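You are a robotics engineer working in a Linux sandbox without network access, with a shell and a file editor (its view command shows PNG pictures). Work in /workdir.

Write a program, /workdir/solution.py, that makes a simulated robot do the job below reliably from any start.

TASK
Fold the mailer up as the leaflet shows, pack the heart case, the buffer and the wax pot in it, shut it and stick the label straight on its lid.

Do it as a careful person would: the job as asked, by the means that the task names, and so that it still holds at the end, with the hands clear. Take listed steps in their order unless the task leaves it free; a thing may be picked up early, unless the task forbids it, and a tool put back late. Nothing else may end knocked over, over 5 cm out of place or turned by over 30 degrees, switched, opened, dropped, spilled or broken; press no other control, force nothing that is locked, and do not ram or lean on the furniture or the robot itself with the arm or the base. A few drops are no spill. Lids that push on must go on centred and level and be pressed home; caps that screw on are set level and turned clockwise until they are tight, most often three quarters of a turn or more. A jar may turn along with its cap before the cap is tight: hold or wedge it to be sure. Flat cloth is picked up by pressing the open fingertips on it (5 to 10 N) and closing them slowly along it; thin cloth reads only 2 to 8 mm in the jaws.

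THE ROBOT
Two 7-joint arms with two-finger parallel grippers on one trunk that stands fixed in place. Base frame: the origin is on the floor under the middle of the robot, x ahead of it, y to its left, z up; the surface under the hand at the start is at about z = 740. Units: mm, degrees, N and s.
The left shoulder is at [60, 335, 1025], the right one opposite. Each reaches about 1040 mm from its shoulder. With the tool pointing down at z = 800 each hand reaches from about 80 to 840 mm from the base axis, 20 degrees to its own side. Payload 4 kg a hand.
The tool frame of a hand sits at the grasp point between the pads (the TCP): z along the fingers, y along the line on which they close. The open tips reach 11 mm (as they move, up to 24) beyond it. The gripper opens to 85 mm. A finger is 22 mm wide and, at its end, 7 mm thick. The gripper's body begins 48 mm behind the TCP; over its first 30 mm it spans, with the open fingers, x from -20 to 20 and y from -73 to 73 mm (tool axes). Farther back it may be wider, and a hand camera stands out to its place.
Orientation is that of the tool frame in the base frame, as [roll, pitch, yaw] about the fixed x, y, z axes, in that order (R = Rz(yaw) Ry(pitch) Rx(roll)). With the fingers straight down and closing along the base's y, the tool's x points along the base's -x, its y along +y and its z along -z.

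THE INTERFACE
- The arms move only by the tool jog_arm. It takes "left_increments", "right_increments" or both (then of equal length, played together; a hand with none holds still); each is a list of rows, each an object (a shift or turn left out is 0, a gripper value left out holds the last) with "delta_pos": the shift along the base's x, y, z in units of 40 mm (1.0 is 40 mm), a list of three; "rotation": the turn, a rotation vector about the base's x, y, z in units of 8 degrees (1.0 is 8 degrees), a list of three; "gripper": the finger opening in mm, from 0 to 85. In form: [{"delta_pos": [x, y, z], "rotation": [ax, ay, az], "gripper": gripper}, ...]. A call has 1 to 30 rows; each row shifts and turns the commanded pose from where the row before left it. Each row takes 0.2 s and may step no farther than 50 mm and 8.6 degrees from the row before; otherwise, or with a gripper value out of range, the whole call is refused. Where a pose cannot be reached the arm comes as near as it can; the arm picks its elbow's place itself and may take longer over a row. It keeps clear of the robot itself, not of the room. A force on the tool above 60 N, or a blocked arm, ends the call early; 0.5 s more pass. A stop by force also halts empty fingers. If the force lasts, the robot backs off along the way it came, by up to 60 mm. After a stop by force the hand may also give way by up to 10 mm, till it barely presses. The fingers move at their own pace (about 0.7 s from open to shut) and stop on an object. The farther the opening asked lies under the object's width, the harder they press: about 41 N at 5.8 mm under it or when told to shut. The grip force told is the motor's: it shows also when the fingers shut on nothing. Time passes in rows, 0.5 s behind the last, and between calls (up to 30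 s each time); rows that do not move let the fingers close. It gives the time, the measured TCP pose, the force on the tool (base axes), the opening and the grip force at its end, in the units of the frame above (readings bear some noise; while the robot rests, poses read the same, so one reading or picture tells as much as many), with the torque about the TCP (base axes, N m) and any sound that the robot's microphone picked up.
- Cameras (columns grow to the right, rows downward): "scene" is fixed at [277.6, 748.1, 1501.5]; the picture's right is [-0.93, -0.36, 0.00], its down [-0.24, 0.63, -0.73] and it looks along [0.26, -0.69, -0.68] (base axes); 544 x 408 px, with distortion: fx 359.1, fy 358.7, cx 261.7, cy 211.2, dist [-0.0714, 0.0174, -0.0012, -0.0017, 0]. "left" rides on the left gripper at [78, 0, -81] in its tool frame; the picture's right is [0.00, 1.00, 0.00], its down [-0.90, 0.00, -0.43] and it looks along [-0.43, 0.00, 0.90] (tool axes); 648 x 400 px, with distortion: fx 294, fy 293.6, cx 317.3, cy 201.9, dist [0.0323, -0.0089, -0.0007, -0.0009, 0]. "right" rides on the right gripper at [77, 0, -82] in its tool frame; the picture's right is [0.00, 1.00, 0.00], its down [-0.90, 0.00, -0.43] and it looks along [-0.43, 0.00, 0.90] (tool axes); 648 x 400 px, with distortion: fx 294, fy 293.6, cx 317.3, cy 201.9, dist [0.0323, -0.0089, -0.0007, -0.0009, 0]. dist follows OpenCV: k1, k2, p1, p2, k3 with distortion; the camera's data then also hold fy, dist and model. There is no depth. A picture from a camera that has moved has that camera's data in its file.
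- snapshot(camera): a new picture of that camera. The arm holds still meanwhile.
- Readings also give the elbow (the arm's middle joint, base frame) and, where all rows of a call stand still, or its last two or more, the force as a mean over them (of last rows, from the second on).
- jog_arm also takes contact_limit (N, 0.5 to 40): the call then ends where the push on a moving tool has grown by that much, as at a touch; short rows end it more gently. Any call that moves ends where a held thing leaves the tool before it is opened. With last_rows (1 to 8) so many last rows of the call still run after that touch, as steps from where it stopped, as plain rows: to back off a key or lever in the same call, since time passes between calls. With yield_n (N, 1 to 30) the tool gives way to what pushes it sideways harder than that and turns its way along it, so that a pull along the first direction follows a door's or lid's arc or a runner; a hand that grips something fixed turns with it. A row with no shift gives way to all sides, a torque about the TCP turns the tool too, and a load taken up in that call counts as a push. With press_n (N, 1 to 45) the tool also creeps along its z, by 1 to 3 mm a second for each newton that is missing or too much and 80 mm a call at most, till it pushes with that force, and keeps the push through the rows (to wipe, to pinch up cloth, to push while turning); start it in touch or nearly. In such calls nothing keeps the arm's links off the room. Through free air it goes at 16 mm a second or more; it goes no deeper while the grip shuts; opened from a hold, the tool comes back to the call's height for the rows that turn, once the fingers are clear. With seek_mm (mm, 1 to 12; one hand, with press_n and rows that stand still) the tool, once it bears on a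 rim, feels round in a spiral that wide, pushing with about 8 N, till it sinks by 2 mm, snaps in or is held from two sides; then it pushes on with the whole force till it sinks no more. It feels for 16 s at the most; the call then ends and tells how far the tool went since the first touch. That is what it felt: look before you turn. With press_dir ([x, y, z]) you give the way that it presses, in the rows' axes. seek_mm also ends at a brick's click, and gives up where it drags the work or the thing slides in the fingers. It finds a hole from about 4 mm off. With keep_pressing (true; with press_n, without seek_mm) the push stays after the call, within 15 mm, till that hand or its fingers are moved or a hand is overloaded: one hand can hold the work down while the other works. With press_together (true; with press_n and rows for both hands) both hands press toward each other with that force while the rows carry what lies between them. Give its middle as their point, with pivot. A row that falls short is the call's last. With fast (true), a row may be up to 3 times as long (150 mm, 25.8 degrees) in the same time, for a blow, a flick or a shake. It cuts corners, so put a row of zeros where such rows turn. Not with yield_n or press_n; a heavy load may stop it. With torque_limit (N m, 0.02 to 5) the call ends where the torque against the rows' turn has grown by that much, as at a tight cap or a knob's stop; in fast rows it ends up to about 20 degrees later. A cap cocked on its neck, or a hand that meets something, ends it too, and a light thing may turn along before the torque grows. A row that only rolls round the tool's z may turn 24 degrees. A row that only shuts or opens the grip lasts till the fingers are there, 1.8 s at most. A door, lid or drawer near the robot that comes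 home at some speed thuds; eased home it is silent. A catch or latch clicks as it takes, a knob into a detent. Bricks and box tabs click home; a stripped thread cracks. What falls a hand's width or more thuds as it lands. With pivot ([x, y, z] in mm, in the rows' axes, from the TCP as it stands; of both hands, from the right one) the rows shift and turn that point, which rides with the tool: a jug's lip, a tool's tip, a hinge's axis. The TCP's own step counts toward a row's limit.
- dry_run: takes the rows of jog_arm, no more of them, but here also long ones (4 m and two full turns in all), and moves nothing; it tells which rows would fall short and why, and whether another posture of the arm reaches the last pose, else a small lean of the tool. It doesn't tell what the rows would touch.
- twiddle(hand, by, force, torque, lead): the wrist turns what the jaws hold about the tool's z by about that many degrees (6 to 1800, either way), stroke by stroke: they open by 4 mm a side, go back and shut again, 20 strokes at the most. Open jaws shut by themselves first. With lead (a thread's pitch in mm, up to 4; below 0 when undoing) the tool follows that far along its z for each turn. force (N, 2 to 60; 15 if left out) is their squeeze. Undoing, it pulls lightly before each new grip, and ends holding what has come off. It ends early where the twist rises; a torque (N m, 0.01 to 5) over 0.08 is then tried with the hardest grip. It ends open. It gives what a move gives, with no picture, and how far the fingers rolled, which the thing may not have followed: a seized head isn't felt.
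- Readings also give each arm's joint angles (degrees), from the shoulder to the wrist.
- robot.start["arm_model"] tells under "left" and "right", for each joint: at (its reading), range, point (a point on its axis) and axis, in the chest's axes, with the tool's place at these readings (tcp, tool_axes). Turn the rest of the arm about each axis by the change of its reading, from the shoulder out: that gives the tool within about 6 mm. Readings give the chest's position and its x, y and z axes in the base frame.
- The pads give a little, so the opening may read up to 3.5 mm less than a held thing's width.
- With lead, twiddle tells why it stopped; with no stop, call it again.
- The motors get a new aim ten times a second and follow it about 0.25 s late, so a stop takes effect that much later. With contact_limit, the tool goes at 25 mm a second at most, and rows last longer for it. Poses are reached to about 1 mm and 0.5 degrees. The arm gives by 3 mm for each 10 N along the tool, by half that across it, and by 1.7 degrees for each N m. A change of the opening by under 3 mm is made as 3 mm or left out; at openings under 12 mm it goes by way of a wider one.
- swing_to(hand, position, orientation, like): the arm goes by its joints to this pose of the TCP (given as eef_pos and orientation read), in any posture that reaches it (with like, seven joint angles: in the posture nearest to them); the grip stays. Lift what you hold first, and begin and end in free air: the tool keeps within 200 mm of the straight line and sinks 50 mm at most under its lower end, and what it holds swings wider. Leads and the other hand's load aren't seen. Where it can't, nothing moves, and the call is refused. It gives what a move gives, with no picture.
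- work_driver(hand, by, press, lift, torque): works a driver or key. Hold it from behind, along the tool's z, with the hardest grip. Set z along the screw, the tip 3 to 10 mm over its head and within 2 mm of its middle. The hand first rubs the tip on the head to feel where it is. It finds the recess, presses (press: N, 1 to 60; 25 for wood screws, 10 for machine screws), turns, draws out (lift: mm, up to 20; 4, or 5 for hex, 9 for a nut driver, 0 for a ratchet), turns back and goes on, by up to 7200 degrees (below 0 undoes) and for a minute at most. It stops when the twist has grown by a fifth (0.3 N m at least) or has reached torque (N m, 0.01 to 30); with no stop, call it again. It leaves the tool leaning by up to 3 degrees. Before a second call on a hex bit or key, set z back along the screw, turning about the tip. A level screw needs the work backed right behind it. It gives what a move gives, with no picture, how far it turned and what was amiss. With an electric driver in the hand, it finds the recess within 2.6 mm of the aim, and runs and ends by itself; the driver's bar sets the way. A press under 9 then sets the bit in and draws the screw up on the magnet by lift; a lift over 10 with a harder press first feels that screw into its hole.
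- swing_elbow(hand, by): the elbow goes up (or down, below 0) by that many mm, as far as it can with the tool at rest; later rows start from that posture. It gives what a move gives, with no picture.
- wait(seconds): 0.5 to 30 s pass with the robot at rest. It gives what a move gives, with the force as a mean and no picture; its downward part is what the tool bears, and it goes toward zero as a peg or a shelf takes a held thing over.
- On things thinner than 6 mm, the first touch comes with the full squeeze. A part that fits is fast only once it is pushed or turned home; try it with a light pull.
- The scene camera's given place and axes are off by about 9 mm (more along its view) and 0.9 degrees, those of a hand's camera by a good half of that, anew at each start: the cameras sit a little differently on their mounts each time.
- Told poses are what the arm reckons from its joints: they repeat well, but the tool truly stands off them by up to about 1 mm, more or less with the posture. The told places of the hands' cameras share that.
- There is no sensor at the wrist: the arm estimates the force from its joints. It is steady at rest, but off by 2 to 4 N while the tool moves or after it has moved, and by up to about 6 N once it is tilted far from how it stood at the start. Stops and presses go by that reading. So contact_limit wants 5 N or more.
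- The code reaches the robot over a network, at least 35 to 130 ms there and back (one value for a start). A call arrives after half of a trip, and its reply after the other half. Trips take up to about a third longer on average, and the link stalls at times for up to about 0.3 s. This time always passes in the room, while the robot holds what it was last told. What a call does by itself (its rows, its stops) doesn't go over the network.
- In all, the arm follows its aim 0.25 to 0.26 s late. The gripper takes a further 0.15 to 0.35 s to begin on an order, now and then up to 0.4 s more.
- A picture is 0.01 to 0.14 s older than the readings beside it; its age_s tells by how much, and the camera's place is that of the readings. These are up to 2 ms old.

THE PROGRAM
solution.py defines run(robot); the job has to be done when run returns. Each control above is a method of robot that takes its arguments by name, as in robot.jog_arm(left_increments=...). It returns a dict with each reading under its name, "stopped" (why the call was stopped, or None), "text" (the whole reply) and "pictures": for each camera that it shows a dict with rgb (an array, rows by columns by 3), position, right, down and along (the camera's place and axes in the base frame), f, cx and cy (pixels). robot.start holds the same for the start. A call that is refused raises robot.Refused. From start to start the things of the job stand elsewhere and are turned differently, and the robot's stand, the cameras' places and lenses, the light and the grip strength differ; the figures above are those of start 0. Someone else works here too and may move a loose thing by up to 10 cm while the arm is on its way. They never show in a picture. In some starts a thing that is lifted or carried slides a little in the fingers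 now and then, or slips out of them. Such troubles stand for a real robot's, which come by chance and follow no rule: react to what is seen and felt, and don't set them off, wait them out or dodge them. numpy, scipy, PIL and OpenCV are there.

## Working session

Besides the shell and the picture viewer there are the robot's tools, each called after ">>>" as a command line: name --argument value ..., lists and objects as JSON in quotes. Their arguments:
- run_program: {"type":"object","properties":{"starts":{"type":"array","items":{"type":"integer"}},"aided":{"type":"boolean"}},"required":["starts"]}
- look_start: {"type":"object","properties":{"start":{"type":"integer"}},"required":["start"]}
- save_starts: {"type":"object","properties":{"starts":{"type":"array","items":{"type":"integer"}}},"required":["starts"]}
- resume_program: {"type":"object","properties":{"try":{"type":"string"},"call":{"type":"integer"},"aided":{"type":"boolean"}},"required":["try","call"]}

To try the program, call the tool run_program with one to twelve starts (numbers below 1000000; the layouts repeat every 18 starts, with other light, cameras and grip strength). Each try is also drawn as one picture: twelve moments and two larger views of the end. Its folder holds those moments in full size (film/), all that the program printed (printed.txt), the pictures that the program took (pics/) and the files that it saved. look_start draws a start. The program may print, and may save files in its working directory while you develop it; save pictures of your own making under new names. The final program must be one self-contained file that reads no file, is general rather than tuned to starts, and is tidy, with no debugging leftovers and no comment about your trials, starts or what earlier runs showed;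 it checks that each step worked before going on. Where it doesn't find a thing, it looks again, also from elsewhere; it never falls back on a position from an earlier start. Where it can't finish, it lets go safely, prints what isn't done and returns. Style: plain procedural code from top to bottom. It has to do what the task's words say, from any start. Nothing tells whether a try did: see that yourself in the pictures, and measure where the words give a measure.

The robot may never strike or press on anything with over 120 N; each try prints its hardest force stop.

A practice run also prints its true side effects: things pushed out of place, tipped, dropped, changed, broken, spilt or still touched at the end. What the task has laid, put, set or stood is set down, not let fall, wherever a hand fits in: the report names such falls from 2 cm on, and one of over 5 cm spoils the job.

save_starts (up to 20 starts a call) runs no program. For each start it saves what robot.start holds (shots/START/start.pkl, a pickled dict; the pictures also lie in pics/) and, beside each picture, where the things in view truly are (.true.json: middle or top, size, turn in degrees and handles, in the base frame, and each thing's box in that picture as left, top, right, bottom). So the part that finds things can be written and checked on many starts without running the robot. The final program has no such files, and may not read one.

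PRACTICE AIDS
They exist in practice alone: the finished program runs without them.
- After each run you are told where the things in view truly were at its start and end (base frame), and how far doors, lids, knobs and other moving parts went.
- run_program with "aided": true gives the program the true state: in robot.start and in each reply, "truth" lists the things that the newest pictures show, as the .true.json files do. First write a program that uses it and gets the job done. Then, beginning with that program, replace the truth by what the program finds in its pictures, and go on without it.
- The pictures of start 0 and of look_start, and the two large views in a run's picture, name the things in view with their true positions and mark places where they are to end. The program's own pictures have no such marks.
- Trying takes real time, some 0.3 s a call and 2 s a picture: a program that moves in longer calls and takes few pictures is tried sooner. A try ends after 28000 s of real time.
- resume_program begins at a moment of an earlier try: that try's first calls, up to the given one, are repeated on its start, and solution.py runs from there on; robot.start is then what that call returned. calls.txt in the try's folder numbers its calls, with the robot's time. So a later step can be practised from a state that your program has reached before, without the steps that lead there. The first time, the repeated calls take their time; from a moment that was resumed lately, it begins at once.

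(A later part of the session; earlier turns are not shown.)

```bash
cd /workdir; cat src/20_vision.py src/22_find.py
```

```text
# ---------------------------------------------------------------- pictures

def look(hand):
    """A picture from a hand camera, with a map of how teal each pixel is."""
    picture = dict(S.robot.snapshot(camera=hand)["pictures"][hand], hand=hand)
    return prepared(picture)


def prepared(picture):
    rgb = cv2.GaussianBlur(np.asarray(picture["rgb"], np.float32), (0, 0), 0.7)
    return dict(picture, rgb=rgb, teal=(rgb[..., 1] + rgb[..., 2]) / 2 - rgb[..., 0])


def project(picture, points, mount=None):
    """Pixels of base points; the mount corrects the camera's told place and axes."""
    mount = S.mount[picture["hand"]] if mount is None else mount
    axes = np.array([picture["right"], picture["down"], picture["along"]])
    seen = (points - np.asarray(picture["position"])) @ axes.T - mount[:3]
    seen = seen @ Rotation.from_rotvec(mount[3:], degrees=True).as_matrix()
    x, y = np.moveaxis(seen[..., :2] / np.maximum(seen[..., 2:], 10), -1, 0)
    k1, k2, p1, p2, k3 = picture["dist"]
    r2 = np.minimum(x * x + y * y, 2.5)
    scale = 1 + k1 * r2 + k2 * r2 ** 2 + k3 * r2 ** 3
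    x, y = (x * scale + 2 * p1 * x * y + p2 * (r2 + 2 * x * x),
            y * scale + 2 * p2 * x * y + p1 * (r2 + 2 * y * y))
    return np.stack([picture["f"] * x + picture["cx"], picture["fy"] * y + picture["cy"]], -1)


def sample(image, pixels):
    pixels = np.clip(pixels, -9, 9999).astype(np.float32)
    return cv2.remap(image, pixels[..., 0], pixels[..., 1], cv2.INTER_LINEAR)


def top_view(picture, frame, height, half, pitch):
    """A level square round the frame's origin as seen from above; rows run along u."""
    ticks = np.arange(-half, half + pitch / 2, pitch)
    u, v = np.meshgrid(ticks, ticks, indexing="ij")
    points = placed(np.c_[u.ravel(), v.ravel(), np.full(u.size, height)], frame)
    return sample(picture["rgb"], project(picture, points).reshape(*u.shape, 2))


def is_card(rgb):
    red, green, blue = np.moveaxis(rgb, -1, 0)
    return (np.minimum(green, blue) > 1.4 * red + 10) & (blue > 0.8 * green)


def outline(picture, solids, others, frame):
    """Points of convex solids that lie on the common outline, and their outward normals."""
    cover = np.zeros(picture["teal"].shape, np.uint8)
    points, normals = [], []
    for index, solid in enumerate(solids + others):
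        pixels = np.clip(project(picture, placed(solid, frame)), -3000, 3000)
        hull = cv2.convexHull(pixels.astype(np.float32), returnPoints=False).ravel()
        cv2.fillConvexPoly(cover, np.int32(pixels[hull] * 16), 1, shift=4)
        for a, b in zip(hull, np.roll(hull, -1)) if index < len(solids) else ():
            along = pixels[b] - pixels[a]
            length = np.linalg.norm(along)
            for part in np.arange(4, length - 3, 4) / max(length, 1):
                points.append(solid[a] + part * (solid[b] - solid[a]))
                normals.append(np.array([along[1], -along[0]]) / length)
    points, normals = np.reshape(points, (-1, 3)), np.reshape(normals, (-1, 2))
    pixels = project(picture, placed(points, frame))
    keep = np.all((pixels > 4) & (pixels < np.array(cover.shape[::-1]) - 5), axis=1)
    keep &= ~sample(cover, pixels[:, None] + normals[:, None] * [[2.5], [4], [6]]).any(axis=1)
    return points[keep], normals[keep]


def card_edges(picture, solids, others, frame, reach):
    """Where the picture shows the card's edge near the outline: points, normals, pixels."""
    points, normals = outline(picture, solids, others, frame)
    if not len(points):
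        return points, normals, normals, 0
    pixels = project(picture, placed(points, frame))
    offsets = np.arange(-reach - 4, reach + 4.1, 0.5)
    lines = pixels[:, None] + normals[:, None] * offsets[:, None]
    teal, rgb = sample(picture["teal"], lines), sample(picture["rgb"], lines)
    drop = teal[:, 5:-11] - teal[:, 11:-5]
    outside = rgb[:, 14:-2]
    drop[~is_card(rgb[:, 2:-14]) | is_card(outside) | (outside[..., 0] < 40)] = 0
    best = np.argmax(drop * np.exp(-0.5 * (offsets[8:-8] / reach) ** 2), axis=1)
    slope = np.maximum(-np.diff(teal), 0)[np.arange(len(best))[:, None], best[:, None] + np.arange(4, 12)] ** 2
    shift = offsets[best + 8] + slope @ np.arange(-1.75, 2, 0.5) / (slope.sum(axis=1) + 1e-6)
    found = drop.max(axis=1) > 12
    in_sight = np.sum(found | (rgb[:, len(offsets) // 2].max(axis=1) > 45))
    return points[found], normals[found], (pixels + normals * shift[:, None])[found], in_sight


def fit_card(pictures, frame, solids, others=(), calibrate=False):
    """Fit the mailer's frame (and the camera mounts) to the edges in the pictures.

    Returns the frame, the mounts, and the least share of a picture's outline that agrees.
    """
    share = 0.0
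    start = np.r_[frame, S.mount["left"], S.mount["right"]]
    x = start[:15 if calibrate else 3]
    stiffness = np.r_[0.01, 0.01, 0.03, np.tile([0.1, 0.1, 0.1, 1, 1, 1], 2)][:len(x)]

    def unpack(x):
        x = np.r_[x, start[len(x):]]
        return tuple(x[:3]), {"left": x[3:9], "right": x[9:]}

    def misses(x):
        frame, mounts = unpack(x)
        return [np.sum((project(picture, placed(points, frame), mounts[picture["hand"]]) - pixels) * normals, axis=1)
                for picture, (points, normals, pixels, _) in zip(pictures, edges)]

    before = S.mount
    for reach in (14, 8, 4, 3):
        frame, S.mount = unpack(x)
        edges = [card_edges(picture, solids, list(others), frame, reach) for picture in pictures]
        if min(len(edge[0]) for edge in edges) < 15:
            break
        x = least_squares(lambda x: np.r_[np.concatenate(misses(x)), (x - start[:len(x)]) * stiffness],
                          x, loss="cauchy", f_scale=reach / 6).x
        share = min(np.sum(abs(miss) < 1.5) / edge[3] for miss, edge in zip(misses(x), edges))
    S.mount = before
    return (*unpack(x), share)


def search_blank(pictures):
    """The rough frame of the flat blank: its shape is matched to the card in a top view."""
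    centre, pitch = (560, 0, 0), 5
    views = np.array([top_view(picture, centre, CARD, 660, pitch) for picture in pictures])
    votes = np.where(is_card(views), 1, np.where(views.max(axis=3) > 60, -1, 0)).sum(axis=0)
    matches = []
    for angle in range(-60, 61, 2):
        shape = np.zeros((141, 141), np.uint8)
        for solid in BLANK:
            cv2.fillConvexPoly(shape, cv2.convexHull(np.int32(rz(angle).apply(solid)[:, 1::-1] / pitch + 70.5)), 1)
        template = 2.0 * shape - cv2.dilate(shape, np.ones((9, 9), np.uint8))
        score = cv2.matchTemplate(np.float32(np.sign(votes)), np.float32(template), cv2.TM_CCORR)
        row, column = np.unravel_index(score.argmax(), score.shape)
        matches.append((score.max() / shape.sum(), (row + 70) * pitch - 660, (column + 70) * pitch - 660, angle))
    share, x, y, angle = max(matches)
    return (centre[0] + x, centre[1] + y, angle) if share > 0.55 else None


def plain_pixels(rgb):
    """The colours of the greyish pixels, most of which show the table."""
    greyish = (np.ptp(rgb, axis=2) < 0.25 * rgb.max(axis=2)) & (rgb.max(axis=2) > 70)
    return rgb[greyish] if greyish.any() else np.ones((1, 3), np.float32)


def colour_masks(picture, name):
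    """Masks that may hold the named thing."""
    plain = plain_pixels(picture["rgb"])
    tint = np.median(plain / plain.mean(axis=1, keepdims=True), axis=0)
    red, green, blue = np.moveaxis(picture["rgb"] / tint, 2, 0)
    if name == "wax pot":
        return [(blue < part * green) & (green > 0.68 * red) & (green < red) & (red > 50) for part in (0.65, 0.45)]
    if name == "buffer":
        return [(blue < part * red) & (blue < 0.9 * green) & (green < 0.8 * red) & (red > 35) for part in (0.5, 0.7)]
    white = np.minimum(np.minimum(red, green), 1.15 * blue)
    return [white > level for level in 255 * 0.93 ** np.arange(1, 16)]


def red_print(picture, hull):
    """The pixels of red print within a hull."""
    rows, columns = np.nonzero(cv2.fillConvexPoly(np.zeros(picture["teal"].shape, np.uint8), hull, 1))
    redness = -picture["teal"][rows, columns]
    red = redness > max(np.percentile(redness, 95), np.median(redness) + 10)
    return np.c_[columns[red], rows[red]]


def on_level(picture, pixels, height):
    """Where the rays through these pixels meet a level above the table."""
    matrix = np.array([[picture["f"], 0, picture["cx"]], [0, picture["fy"], picture["cy"]], [0, 0, 1]])
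    rays = cv2.undistortPoints(np.float32(pixels)[:, None], matrix, np.array(picture["dist"]))[:, 0]
    rays = np.c_[rays, np.ones(len(rays))] @ np.array([picture["right"], picture["down"], picture["along"]])
    x, y, z = picture["position"]
    return (x, y) + rays[:, :2] * (z - TABLE - height) / np.maximum(-rays[:, 2:], 0.1)


def fit_solid(picture, hull, solid, guess):
    """The frame in which a solid looks like this hull, and the misfit in pixels."""
    ways = np.c_[cos(np.arange(0, 360, 10)), sin(np.arange(0, 360, 10))]
    extent = (hull @ ways.T).max(axis=0) + 0.4
    fit = least_squares(lambda frame: (project(picture, placed(solid, frame)) @ ways.T).max(axis=0) - extent,
                        guess, loss="soft_l1")
    return tuple(fit.x), np.sqrt(np.mean(fit.fun ** 2))


def find(picture, name, base=0):
    """The frame of a thing that the picture shows whole, or None.  Red print is at its +u end."""
    solid = SOLID[name] + (0, 0, base)
    size, top = np.sort(np.ptp(solid[:, :2], axis=0)), solid[:, 2].max()
    fits = [(0.035, None)]
    for mask in colour_masks(picture, name):
        for contour in cv2.findContours(np.uint8(mask), cv2.RETR_LIST, cv2.CHAIN_APPROX_SIMPLE)[0]:
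            hull = cv2.convexHull(contour)[:, 0]
            area = cv2.contourArea(hull)
            if area < 150 or cv2.contourArea(contour, oriented=True) > -0.7 * area:
                continue
            centre, sides, angle = cv2.minAreaRect(np.float32(on_level(picture, hull, top)))
            if np.abs(np.sort(sides) - size - 3).max() > 15:
                continue
            if name in ("heart case", "label"):
                marks = red_print(picture, hull)
                if len(marks) < 0.02 * area:
                    continue
                dx, dy = np.median(on_level(picture, marks, top), axis=0) - centre
                angle += 90 * np.round((np.degrees(np.arctan2(dy, dx)) - angle) / 90)
            elif sides[1] > sides[0]:
                angle += 90
            (x, y, angle), misfit = fit_solid(picture, hull, solid, (*centre, angle))
            fits.append((misfit / np.sqrt(area), (x, y, (angle + 180) % 360 - 180)))
    return min(fits, key=lambda fit: fit[0])[1]


def clutter(pictures):
    """Base points at the left where no picture shows the bare table or the card."""
    centre, half, pitch = (600, 350, 0), 400, 4
    views = np.array([top_view(picture, centre, 0, half, pitch) for picture in pictures])
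    bare, square = is_card(views).any(axis=0), np.ones((3, 3), np.uint8)
    for view in views:
        shade = view / np.median(plain_pixels(view), axis=0)
        smooth = cv2.morphologyEx(shade[..., 1], cv2.MORPH_GRADIENT, square) < 0.15
        bare |= smooth & (np.ptp(shade, axis=2) < 0.12) & (abs(shade[..., 1] - 1) < 0.35)
    return np.argwhere(cv2.morphologyEx(np.uint8(~bare), cv2.MORPH_OPEN, square)) * pitch - half + centre[:2]
```

```bash
cd /workdir; cat src/25_survey.py src/30_fold.py
```

```text
# ---------------------------------------------------------------- looking round

REST = [0, 15, -20, 90, 5, 75, 150]
LOOKOUTS = [(400, 250), (520, 330), (330, 380), (540, 170), (480, 480)]


def go_to_lookout(side, index=0):
    """Raise a hand high over its own side of the table."""
    x, y = LOOKOUTS[index]
    pose = to_frame(to_base(at(x, side * y, 340, rz(25 * side), 85), BASE), S.frame)
    swing(HAND[side], pose, REST)
    if opening(HAND[side]) < 80:
        grip(HAND[side], 85)


def seek(side, name):
    """Look for a thing from one place after another."""
    for index in range(len(LOOKOUTS)):
        go_to_lookout(side, index)
        frame = find(look(HAND[side]), name)
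        if frame:
            return frame
    raise Trouble(f"the {name} is nowhere to be seen")


def best_fit(picture, solids, others, offsets):
    """The best of the fits that begin at these offsets from the mailer's frame, and its share."""
    fits = [fit_card([picture], guess, solids, others) for guess in S.frame + offsets.reshape(3, -1).T]
    return max(fits, key=lambda fit: fit[2])[::2]


def refit(hand, solids, others=(), tolerance=0):
    """Correct the mailer's frame, if it is off by more than the tolerance in a new picture.

    Returns False if the mailer is not near where it was thought to be.
    """
    picture = look(hand)
    frame, share = best_fit(picture, solids, others, np.zeros(3))
    if share < 0.85:
        other = best_fit(picture, solids, others, np.mgrid[-28:29:14, -28:29:14, 0:1])
        frame, share = other if other[1] > max(0.7, share + 0.12) else (frame, share)
    if share > 0.45 and np.linalg.norm(np.subtract(frame, S.frame) * (1, 1, 2)) > tolerance:
        S.frame = frame
    return share > 0.45


def seek_mailer(side, solids, others):
    """Look for the mailer from high up, all round the place where it stood."""
    for index in range(len(LOOKOUTS)):
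        go_to_lookout(side, index)
        frame, share = best_fit(look(HAND[side]), solids, others, np.mgrid[-105:106:35, -105:106:35, -20:21:20])
        if share > 0.65:
            S.frame = frame
            return
    raise Trouble("the mailer is nowhere to be seen")


def survey_blank():
    """Find the flat blank, and calibrate both hand cameras on its outline."""
    views = [(at(60, 130, 280, lean(25, 0, 90), 85), at(60, -130, 280, lean(25, 0, 90, -1), 85)),
             (at(40, 110, 230, ry(-20) * lean(25, 0, 180), 85), at(-120, -130, 230, g=85))]
    for index in range(3):
        go_to_lookout(1, index)
        go_to_lookout(-1, index)
        pictures = [look(hand) for hand in HANDS]
        blank = search_blank(pictures)
        if not blank:
            continue
        S.frame = (*blank[:2], 0)
        for left, right in views:
            move(left, right)
            pictures += [look(hand) for hand in HANDS]
        frame, mounts, share = fit_card(pictures, blank, BLANK, calibrate=True)
        if share > 0.6:
            S.frame, S.mount = frame, mounts
            return pictures
    raise Trouble("the flat mailer is nowhere to be seen")


def survey():
    """Find the blank, the things, the label and whatever else stands near."""
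    pictures = survey_blank()
    S.where = {}
    for name in SOLID:
        side = -1 if name == "label" else 1
        sights = (find(picture, name) for picture in pictures[side < 0::2] + pictures[side > 0::2])
        S.where[name] = next(filter(None, sights), None) or seek(side, name)
    points = clutter(pictures[::2])
    apart = [np.linalg.norm(points - S.where[name][:2], axis=1) > RADIUS[name] + 25 for name in THINGS]
    S.clutter = KDTree(points[np.all(apart, axis=0) & (gap_to(points, FLAT, S.frame) > 15)])


# ---------------------------------------------------------------- folding the walls

HOLD = rx(10) * rz(-90)
PIN = lean(45, 0, 180)
OVER_FRONT = at(-62, -60, 210, HOLD, 85)


def rolled(pose, angle, edge=149):
    """A pose tipped with the mailer about one of its side edges."""
    return turned(pose, np.array([0, -edge * np.sign(angle), 0]), rx(angle))


def front_grip(roll=0):
    return rolled(at(-59, -30, 42, HOLD), roll)


def back_grip(angle, roll=0, g=0, out=0):
    pose = at(114 + out * sin(15), 80 + out * cos(15), CARD / 2, lean(90, 15, 180), g=0)
    return jaws(rolled(turned(pose, np.array([59, 0, CARD / 2]), ry(-angle)), roll), g)


def holds_card(hand):
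    return 1.5 < opening(hand) < 6


def crease_front_wall():
    """The left hand pins the floor; the right one lifts the wall's edge and folds it far over."""
    g, y = 50, 28.5
    move(left=at(35, 43, -12, PIN), right=at(-152, 0, 0, rz(-5), g), step=9)
    move(right=at(-135, y, 0, rz(-5), g, y), step=4)
    under = rz(5) * rx(10)
    move(right=[at(-140, -y, 0, rz(-5) * rx(10), g, -y), at(-134, -y, 0.3, under, g, -y)], turn=3)
    arc = [at(u, 0, w, g=g) for u, w in [(-100, 48), (-70, 58), (-48, 56), (-30, 47), (-17, 33), (-14, 27)]]
    move(right=[at(-131, -y, 14, under, g, -y), at(-120, -y, 30, under, g, -y)] + arc, step=14)
    pause(7)
    move(right=[at(-48, 0, 56, g=54), at(-90, 0, 65, g=54)], step=20)


def raise_front_wall():
    """Fold up the front wall and take hold of it; False if the blank has to be sought anew."""
    move(at(40, 150, 210, lean(20, 0, 150)), at(-150, -10, 150, g=85))
    swing("left", at(45, 120, 200, lean(30, 0, 180)), [0, 45, -15, 90, 10, 50, -30])
    if not refit("right", BLANK):
        return False
    move([at(45, 45, 110, PIN), at(45, 42, 16, PIN)], [at(-155, 0, 100, g=50), at(-155, 0, 12, g=50)])
    in_place = refit("left", BLANK, tolerance=99)
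    if in_place:
        crease_front_wall()
    move([at(45, 50, 45, PIN), at(45, 130, 120, PIN)], [at(-90, -10, 110, g=54), OVER_FRONT])
    return in_place and take_front_wall()


def take_front_wall():
    if not refit("right", FLOOR + BACK, [FRONT_UP]):
        return False
    move(right=[at(-62, -40, 100, HOLD, 72), at(-62, -30, 44, HOLD, 72)], step=35)
    move(right=front_grip(), hold=3)
    if holds_card("right"):
        return True
    move(right=[at(-62, -30, 44, HOLD, 72), OVER_FRONT], hold=2)
    return False


def take_back_wall(place):
    """The right hand slides the blank to its place and tips it, so that the left one can grip the back wall."""
    for _ in range(5):
        move(right=shifted(front_grip(), (0, 0, 2)))
        S.frame = place
        move(right=[shifted(front_grip(), (0, 0, 2)), front_grip()], step=20, turn=5)
        move(left=back_grip(0, 17, 36, 86), right=front_grip(17), turn=6)
        move(left=back_grip(0, 17, 36), step=30)
        grip("left", 0)
        if holds_card("left") and holds_card("right"):
            return
        grip("left", 36)
        move(left=back_grip(0, 17, 36, 86))
        move(right=front_grip(5))
        grip("right", 44)
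        move(right=[backed(aim("right"), 65), OVER_FRONT])
        if not take_front_wall():
            seek_mailer(-1, FLOOR + BACK, [FRONT_UP])
            move(right=OVER_FRONT)
            if not take_front_wall():
                break
    raise Trouble("the back wall does not come into the fingers")


def raise_back_wall():
    """Both hands lower the blank again while the left one folds up the back wall, which it keeps."""
    way = [(15, 17), (30, 16), (45, 13), (60, 9), (75, 4), (90, 0)]
    move(left=[back_grip(*stage) for stage in way], right=[front_grip(roll) for _, roll in way], turn=6)
    move(left=shifted(aim("left"), (0, 0, -4)))
    grip("right", 44)
    move(right=[backed(aim("right"), 65), at(-30, -130, 190, lean(15, 0, 20, -1), 85)])
    refit("right", FLOOR, [FRONT_UP, BACK_UP], tolerance=6)


def ear_pose(side, end, angle, out=0):
    """The fingertips behind an ear (end -1 is the front) that is folded by this angle."""
    gap = 11 * abs(cos(angle)) + 4.5 * sin(angle) + CARD / 2 + out
    return at(end * (59 - 38 * sin(angle) + gap * cos(angle)), side * (95 + 38 * cos(angle) + gap * sin(angle)),
              16, lean(50, 0, 0, side))


def fold_ears(side):
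    hand, slant = HAND[side], lean(50, 0, 0, side)
    for end in (-1, 1):
        move(**{hand: [at(end * 95, side * 180, 50, slant), ear_pose(side, end, 0, 22)]})
        move(**{hand: [ear_pose(side, end, a) for a in (10, 30, 50, 70, 90, 110, 130, 145, 160)]}, step=14, hold=12)
        move(**{hand: [ear_pose(side, end, a, 3) for a in (130, 100, 70)] + [at(end * 20, side * 182, 50, slant)]}, step=30)


def wall_turn(side, tilt, pitch=18):
    """The hands' attitude at a side wall; the left one looks away from the right one's camera."""
    return ry(-pitch) * lean(tilt, 0, 180) if side > 0 else lean(tilt, 0, 0, -1)


def wall_pose(side, rise, roll, tilt, g):
    """The outer finger on the inner wall, with the outer wall risen and both top creases rolled."""
    top = np.array([98 + 75 * cos(rise) + 7 * cos(rise + roll), CARD / 2 + 75 * sin(rise) + 7 * sin(rise + roll)])
    angle = rise + 2 * roll
    v, w = top + (42 * cos(angle) + 5 * sin(angle), 42 * sin(angle) - 5 * cos(angle))
    return at(-12, side * v, w, wall_turn(side, tilt, 18 * rise / 90), g, g / 2 + 3.5)


def astride_pose(side, tilt, g, w=72, squeeze=0):
    """The fingers astride the wall's top, the outer one flat against its outside."""
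    position, rotation, _ = at(-23.7 if side > 0 else -12, side * 99.35, w, wall_turn(side, tilt), g, -g / 2)
    return position + rotation.apply([0, 0, 38]), rotation, max(6, g - squeeze)


def double_side_wall(side):
    """While the other hand tips the mailer, get under the outer wall, raise it and roll the inner one over the ears."""
    hand, other = HAND[side], HAND[-side]
    hold = aim(other)
    tipped = rolled(hold, 13, 99.5) if side > 0 else rolled(hold, -10)
    low = wall_turn(side, 53, 0)
    move(**{hand: [at(-12, side * 280, 55, low), at(-12, side * 275, 32 if side > 0 else 16, low)], other: [hold, tipped]})
    move(**{hand: at(-12, side * 228, 30 if side > 0 else 16, low)}, step=30)
    move(**{hand: wall_pose(side, 20, 0, 53, 0), other: hold}, turn=4)
    way = [(32, 1, 53, 0), (45, 2, 52, 0), (60, 4, 50, 0), (75, 6, 45, 0), (90, 8, 40, 0)]
    move(**{hand: [wall_pose(side, *stage) for stage in way]}, step=20)
    way = [(14, 36, 12), (20, 32, 24), (26, 29, 36), (32, 26, 48), (38, 23, 58), (45, 20, 62)]
    move(**{hand: [wall_pose(side, 90, *stage) for stage in way]}, step=20)
    move(**{hand: [wall_pose(side, 90, *stage) for stage in [(51, 15, 59), (56, 9, 55), (62, 3, 48)]]}, step=20)
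    move(**{hand: [astride_pose(side, -4, 45, 76), astride_pose(side, -10, 41, 74), astride_pose(side, -15, 37)]})
    for tilt, g in [(-12, 31), (-9, 25), (-6, 19), (-3, 14), (0, 9.7)]:
        move(**{hand: astride_pose(side, tilt, g, squeeze=4)})
    return opening(hand) > 8


def latch_side_wall(side):
    """Press the doubled wall down with the palm, pinching and easing it in turn, until both tabs have clicked."""
    def pose(w, g):
        return jaws(at(-12, side * 94.5, w, wall_turn(side, 0), 6), g)

    for depth, g in [(-5, 6), (3, 12), (5, 6), (6, 11), (8, 6), (8.5, 12)]:
        move(**{HAND[side]: pose((0.5 if side > 0 else -9.5) - depth, g)}, step=5, hold=2 * (depth > 0))
        if S.clicks > 1:
            break
    grip(HAND[side], 20 if S.clicks > 1 else 40)
    move(**{HAND[side]: pose(40, aim(HAND[side])[2])}, step=20)
    return S.clicks > 1


def fold_side_wall(side):
    hand, other = HAND[side], HAND[-side]
    for _ in range(3):
        S.clicks = 0
        if double_side_wall(side) and latch_side_wall(side):
            return
        grip(hand, 60)
        move(**{hand: [backed(aim(hand), 110), at(-12, side * 280, 150, wall_turn(side, 53, 0))]})
        grip(other, 18)
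        grip(other, 0)
    raise Trouble(f"the tabs of the {hand} wall have not clicked home")


def level_wall_tops():
    """Both hands let go of the side walls and press their tops level."""
    def pose(side, w, g=0):
        return at(-12, side * 94, w + 3 * (side > 0), wall_turn(side, 0), g)

    move(jaws(aim("left"), 20), jaws(aim("right"), 20), hold=1)
    move(pose(1, 88, 20), pose(-1, 88, 20))
    move(pose(1, 86), pose(-1, 86), hold=2)
    move(*([pose(side, w) for w in (70, 70, 70, 90)] for side in (1, -1)), step=8)


def change_sides():
    """The right hand holds the finished wall, and the left one lets go of the back wall."""
    grip("right", 0)
    move(left=shifted(aim("left"), (0, 0, 4)))
    grip("left", 36)
    move(left=[backed(aim("left"), 95), at(30, 210, 100, lean(65, 0, 180)), at(-20, 210, 90, lean(50, 0, 270)),
               at(-60, 195, 65, lean(50))])


def fold_walls(place):
    take_back_wall(place)
    raise_back_wall()
    fold_ears(-1)
    fold_side_wall(-1)
    change_sides()
    fold_ears(1)
    move(left=[at(0, 230, 90, lean(53, 0, 270)), at(-12, 280, 60, lean(53, 0, 180))])
    fold_side_wall(1)
    level_wall_tops()
```

```bash
cd /workdir; cat src/35_plan.py src/40_pack.py
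```

```text
# ---------------------------------------------------------------- making room

# Rectangles (u0, u1, v0, v1) in the mailer's frame.
FLAT = [(-60, 60, -253, 253), (-134, 134, -150, 150), (134, 249, -153, 153), (249, 317, -82, 82)]
SLIDING = FLAT[:1] + [(-62, 134, -150, 150)] + FLAT[2:]
RIGHT_HAND_LOW = [(-190, 125, -300, 0), (0, 150, -250, 0), (-110, 50, -440, 0)]
LEFT_HAND_LOW = [(35, 90, 0, 250)]
TOO_NEAR_TO_GRIP = [(-170, 185, -277, 277)]
FEEDER = np.array([(u, v, 0) for u in np.linspace(-46, 94, 8) for v in np.linspace(-58, 58, 7)])
THINGS = ("heart case", "buffer", "wax pot")
RADIUS = {"heart case": 50, "wax pot": 25, "buffer": 40}


def gap_to(points, zones, frame):
    """How far base points (x, y) lie outside the rectangles of a frame."""
    dx, dy = np.moveaxis(np.subtract(points, frame[:2]), -1, 0)
    u, v = dx * cos(frame[2]) + dy * sin(frame[2]), dy * cos(frame[2]) - dx * sin(frame[2])
    return np.min([np.max([u0 - u, u - u1, v0 - v, v - v1], axis=0) for u0, u1, v0, v1 in zones], axis=0)


def gap_to_slide(points, place):
    """How far base points stay from the blank while it is slid to a place."""
    return np.min([gap_to(points, SLIDING, frame) for frame in np.linspace(S.frame, place, 5)[1:]], axis=0)


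def reach_margin(hand, poses, frame):
    """By how much the wrist stays within the arm's reach at these poses."""
    wrists = placed([backed(pose, 310)[0] for pose in poses], frame)
    distance = np.linalg.norm(wrists - SHOULDER[hand], axis=1)
    return min(distance.min() - 243, 735 - distance.max())


def to_things(points, name, where):
    """How far base points lie from the middles of the other things on the table."""
    others = [where[other][:2] for other in THINGS if other != name and other in where]
    return KDTree(others + [SHOULDER["right"][:2]]).query(points)[0]


def room(name, points, where, place=None):
    """The margin by which a thing at these points can be gripped and is clear of the folding."""
    distance = np.linalg.norm(np.subtract(points, SHOULDER["left"][:2]), axis=-1)
    margins = [690 - distance, distance - 290, gap_to(points, TOO_NEAR_TO_GRIP, place or S.frame),
               to_things(points, name, where) - 92, S.clutter.query(points)[0] - 48]
    if place:
        margins += [gap_to_slide(points, place) - RADIUS[name] - 5, gap_to(points, LEFT_HAND_LOW, place) - RADIUS[name]]
    return np.min(margins, axis=0)


def choose_place():
    """Where to fold the mailer: within both arms' reach, and clear of the label feeder.

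    The blank goes no nearer to the leaflet behind it, and only a little towards the table's edge.
    """
    left = [back_grip(0, 17, 36, 86), ear_pose(1, -1, 0, 22), vee_pose(0, 55, 44, 30), wing_pose(1, 178), wall_pose(1, 0, 0, 53, 0)]
    right = [ear_pose(-1, -1, 0, 22), wing_pose(-1, 178), wall_pose(-1, 0, 0, 53, 0)]
    feeder = placed(FEEDER, S.where["label"])[:, :2]
    x0, y0, _ = S.frame
    farthest = placed(TUCK, S.frame)[:, 0].max()

    def cost(place):
        reach = min(reach_margin("left", left, place), reach_margin("right", right, place))
        clear = min(gap_to(feeder, RIGHT_HAND_LOW, place).min(), gap_to_slide(feeder, place).min())
        beyond = placed(TUCK, place)[:, 0].max() - farthest
        lacks = np.maximum(0, [22 - reach, 10 - clear, beyond - 5])
        wishes = np.maximum(0, [45 - reach, 30 - clear, abs(place[2] - 3) * 2])
        in_the_way = sum(room(name, S.where[name][:2], S.where, place) < 0 for name in THINGS)
        return 20 * lacks.sum() + wishes.sum() + 25 * in_the_way + 0.3 * np.hypot(place[0] - x0, place[1] - y0)

    return min(((x0 + dx, y, angle) for dx in range(-45, 16, 15) for y in range(-100, 161, 13)
                for angle in (-4, 0, 4, 8, 12)), key=cost)


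def free_spots(name, where, place=None):
    """Spots with room for a thing and a straight way to them: the nearest, and some farther ahead.

    Each comes with a cost, which grows with the way and with what the spot lacks.
    """
    start = np.array(where[name][:2])
    spots = start + np.mgrid[-216:217:12, -96:277:12].reshape(2, -1).T
    ways = np.linspace(start, spots, 7)
    to_card = gap_to(ways, FLAT if place else [(-60, 60, -100, 100)], S.frame)
    to_clutter = S.clutter.query(ways, distance_upper_bound=60)[0]
    lacks = [12 - room(name, spots, where, place), min(S.near_edge, start[0]) - spots[:, 0]]
    lacks += [min(wanted, gaps[0, 0]) - gaps.min(axis=0)
              for wanted, gaps in [(85, to_things(ways, name, where)), (RADIUS[name], to_card), (RADIUS[name], to_clutter)]]
    lack = 10 * np.maximum(0, lacks).sum(axis=0)
    choice = [np.argmin(lack + np.linalg.norm(spots - start - (ahead, 0), axis=1)) for ahead in (0, 70, 140)]
    return [(spots[k], 40 + lack[k] + np.linalg.norm(spots[k] - start)) for k in choice]


def plan_room(names, where, place):
    """The cheapest way to give these things room by drawing them aside: its cost and its moves."""
    margins = np.array([room(name, where[name][:2], where, place) for name in names])
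    plans = [(np.sum((200 - 20 * margins)[margins < 0]), [])]
    for name in names if plans[0][0] else ():
        for spot, cost in free_spots(name, where, place):
            rest, moves = plan_room([other for other in names if other != name], {**where, name: spot}, place)
            plans.append((cost + rest, [(name, spot)] + moves))
    return min(plans, key=lambda plan: plan[0])


def polar(point, side=1):
    """The distance and the bearing of a base point from a shoulder."""
    dx, dy = np.subtract(point[:2], SHOULDER[HAND[side]][:2])
    return np.hypot(dx, dy), np.degrees(np.arctan2(dy, dx))


def over(point, w, turn, g=0):
    """A pose over a base point, with a turn about the base's axes."""
    return to_frame(to_base(at(*point[:2], w, turn, g), BASE), S.frame)


def reaching(point, w, g=0, side=1, roll=90):
    """A hand over a base point; it leans towards its shoulder if the point lies far away."""
    distance, bearing = polar(point, side)
    return over(point, w, rz(bearing) * ry(-np.interp(distance, [350, 800], [0, 35])) * rz(roll * side), g)


def look_closely(name, side=1, roll=90):
    """Bring a hand over a thing and find it anew, until it lies where it was expected."""
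    for _ in range(4):
        expected = S.where[name]
        move(**{HAND[side]: backed(reaching(expected, SOLID[name][:, 2].max(), 85, side, roll), 130)})
        S.where[name] = find(look(HAND[side]), name) or seek(side, name)
        if np.linalg.norm(np.subtract(S.where[name], expected)[:2]) < 25:
            return
    raise Trouble(f"the {name} does not lie still")


def draw_aside(name, spot):
    """Press the shut fingers on a thing and draw it over the table to a spot."""
    height, start = SOLID[name][:, 2].max(), S.where[name]
    move(left=[reaching(start, height + 25), reaching(start, height + 8)], hold=1)
    move(left=[reaching(start, height - 5), reaching(spot, height - 5), reaching(spot, height + 8)], step=12)
    S.where[name] = (*spot, start[2])
    look_closely(name)


def clear_table(place):
    """Draw aside the things that are in the way or too hard to grip."""
    for _ in range(7):
        _, moves = plan_room(THINGS, S.where, place)
        if not moves:
            return
        name, spot = moves[0]
        expected = S.where[name]
        look_closely(name)
        if np.linalg.norm(np.subtract(S.where[name], expected)[:2]) < 15:
            draw_aside(name, spot)


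def fold_mailer():
    for _ in range(4):
        survey()
        S.near_edge = S.frame[0] - 90
        place = choose_place()
        clear_table(place)
        if raise_front_wall():
            return fold_walls(place)
    raise Trouble("the front wall does not stand up")


# ---------------------------------------------------------------- packing

# width in the fingers, angle of the hand to the thing, tilt of the hand as it grips
GRIP = {"heart case": (56, 0, 6), "buffer": (70, 90, 0), "wax pot": (50, None, 19)}
# the hand's lean to the right, which keeps it off the side walls, and the way of its fingertips into the box
STOW = {"heart case": (-20, [(-5, -35, 108), (4, -47, 75), (4, -47, 18.5)]),
        "buffer": (15, [(-26, 25, 105), (-26, 29, 70), (-26, 29, 16)]),
        "wax pot": (10, [(0, 25, 115), (20, 28, 90), (27, 28, 14.5)])}
LANE = 265  # things are carried along this v, round the upright lid
WING_LANE = 70  # the wings come down beyond this v
PARKED = at(-20, -250, 200, lean(30, 0, 20, -1), 14)


def grip_angle(name):
    """The angle, in the mailer's frame, at which the left hand grips a thing."""
    distance, bearing = polar(S.where[name])
    least = bearing + 15
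    if name == "wax pot":
        return least + np.interp(distance, [380, 480], [80, 10]) - S.frame[2]
    return least + (S.where[name][2] + GRIP[name][1] - least) % 180 - S.frame[2]


def holds(name):
    return abs(opening("left") - GRIP[name][0]) < 3


def grip_pose(name, w, g):
    """The left hand over a thing, in the attitude to grip it."""
    width, _, tilt = GRIP[name]
    u, v, _ = local((*S.where[name][:2], TABLE), S.frame)
    return jaws(at(u, v, w + 11 * sin(tilt), rz(grip_angle(name)) * ry(-tilt), width), g)


def pick_up(name):
    """Grip a thing on the table; False if it has gone from under the hand."""
    width = GRIP[name][0]
    wide = min(85, width + 22)
    look_closely(name)
    if room(name, S.where[name][:2], S.where) < -12:
        draw_aside(name, free_spots(name, S.where)[0][0])
    move(left=grip_pose(name, 70, wide))
    expected, S.where[name] = grip_pose(name, 70, wide), find(look("left"), name) or S.where[name]
    shift, turn = difference(expected, grip_pose(name, 70, wide))
    if np.linalg.norm(shift) > 15 or np.linalg.norm(turn) > 15:
        return False
    move(left=[grip_pose(name, 30, wide), grip_pose(name, 5, wide)], step=25)
    if held_up("left") < 3.5:
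        grip("left", width - 6)
        if holds(name):
            return True
        grip("left", wide)
    move(left=grip_pose(name, 70, wide))
    return False


def carry(name, path, step=45):
    move(left=[jaws(pose, GRIP[name][0] - 6) for pose in path], step=step, loaded=True)
    if not holds(name):
        raise Trouble(f"the {name} has slipped out")


def stow(name):
    """Carry the gripped thing low round the upright lid and set it down in the box.

    If the way is blocked, the thing is put back where it lay.  False if it was not set down in the box.
    """
    width, _, tilt = GRIP[name]
    slant, way = STOW[name]
    level = ry(-tilt)
    gripped = aim("left")
    lifted = shifted(gripped, (0, 0, 28))
    aside = shifted(lifted, (0, max(0, LANE - lifted[0][1]), 0))
    halfway = at(aside[0][0] / 2, (aside[0][1] + LANE) / 2, 38, rz(grip_angle(name) / 2) * level, width)
    low = [lifted, aside, halfway, at(-15, LANE, 42, level, width)]
    high = [at(-15, 200, 118, level, width), at(-15, 0, 118, level, width)]
    down = [at(*point, rx(slant) * level, width) for point in way]
    done = [gripped]
    try:
        for path in (low, high):
            carry(name, path)
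            done += path
        if not refit("left", [BOX], [LID_UP], tolerance=2.5):
            seek_mailer(-1, [BOX], [LID_UP])
            raise Trouble("the box has been moved")
        carry(name, down[:-1])
        done += down[:-1]
        carry(name, down[-1:], 15)
    except Trouble:
        if holds(name):
            carry(name, [shifted(aim("left"), (0, 0, 15))] + done[::-1])
            grip("left", width + 14)
        else:
            S.where[name] = (*S.aim["left"][0][:2], 0)
        move(left=shifted(aim("left"), (0, 0, 145 - aim("left")[0][2])))
        return False
    grip("left", width + 5)
    move(left=[jaws(pose, width + 5) for pose in down[1::-1] + high[1:]], step=30)
    return True


def packed():
    """The things that show in the box, each with the points (u, v) of its top."""
    move(left=at(8, 0, 135, ry(-7), 85))
    refit("left", [BOX], [LID_UP], tolerance=1.5)
    picture = look("left")
    grid = np.mgrid[-52:56, -86:87, 19:20].reshape(3, -1).T
    pixels = project(picture, placed(grid, S.frame)).reshape(108, 173, 2)
    tops = {}
    for name in THINGS:
        patches = cv2.connectedComponents(sample(np.uint8(colour_masks(picture, name)[-1]), pixels))[1].ravel()
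        sizes = np.bincount(patches, minlength=2)[1:]
        if sizes.max() > 700:
            tops[name] = grid[patches == sizes.argmax() + 1, :2]
    return tops


def steady_pose(w):
    """One finger on top of the right wall."""
    return at(-15, -97, w, lean(35, 0, 0, -1), 14, 7)


def steady_box(others):
    move(right=steady_pose(115))
    refit("right", [BOX], others, tolerance=3)
    move(right=steady_pose(82))
    move(right=steady_pose(63), step=6)


def draw_off_wall(top):
    """While the box is held, press on a thing and draw it off the side wall where a wing has to pass."""
    u, v = np.mean([top.min(axis=0), top.max(axis=0)], axis=0)
    end = v - np.sign(v) * (abs(top[:, 1]).max() - WING_LANE + 5)
    turn = rx(27 * np.sign(v)) * ry(-np.interp(u, [-10, 30], [0, 20]))
    move(left=[at(u - 10, v / 2, 110, turn), at(u, v, 60, turn), at(u, v, 29, turn)])
    steady_box([LID_UP])
    move(left=[at(u, v, 16, turn), at(u, end, 16, turn), at(u, end, 29, turn)], step=6)
    move([at(u, end, 60, turn), at(u - 10, end / 2, 110, turn)], [steady_pose(115), PARKED])


def over_box():
    u, v, _ = aim("left")[0]
    return u < 45 and v < 170


def pack():
    high = at(-30, 200, 320, rz(140), 85)
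    move([backed(aim("left"), 30), high], [backed(aim("right"), 30), PARKED])
    swing("left", at(-30, LANE, 320, rz(90), 85), [0, 15, -20, 90, 5, 75, 80])
    for name in THINGS:
        for _ in range(6):
            if over_box() or aim("left")[0][2] > 300:
                move(left=at(-15, LANE, 140, rz(80), 85))
            if pick_up(name) and (stow(name) or over_box() and name in packed()):
                break
        else:
            raise Trouble(f"the {name} could not be packed")
        del S.where[name]
    for _ in range(4):
        tops = packed()
        if len(tops) < len(THINGS):
            raise Trouble(f"the box does not show the {' or the '.join(set(THINGS) - set(tops))}")
        top = max(tops.values(), key=lambda points: abs(points[:, 1]).max())
        if abs(top[:, 1]).max() <= WING_LANE:
            return
        draw_off_wall(top)
    raise Trouble("the things leave no room for the wings")
```

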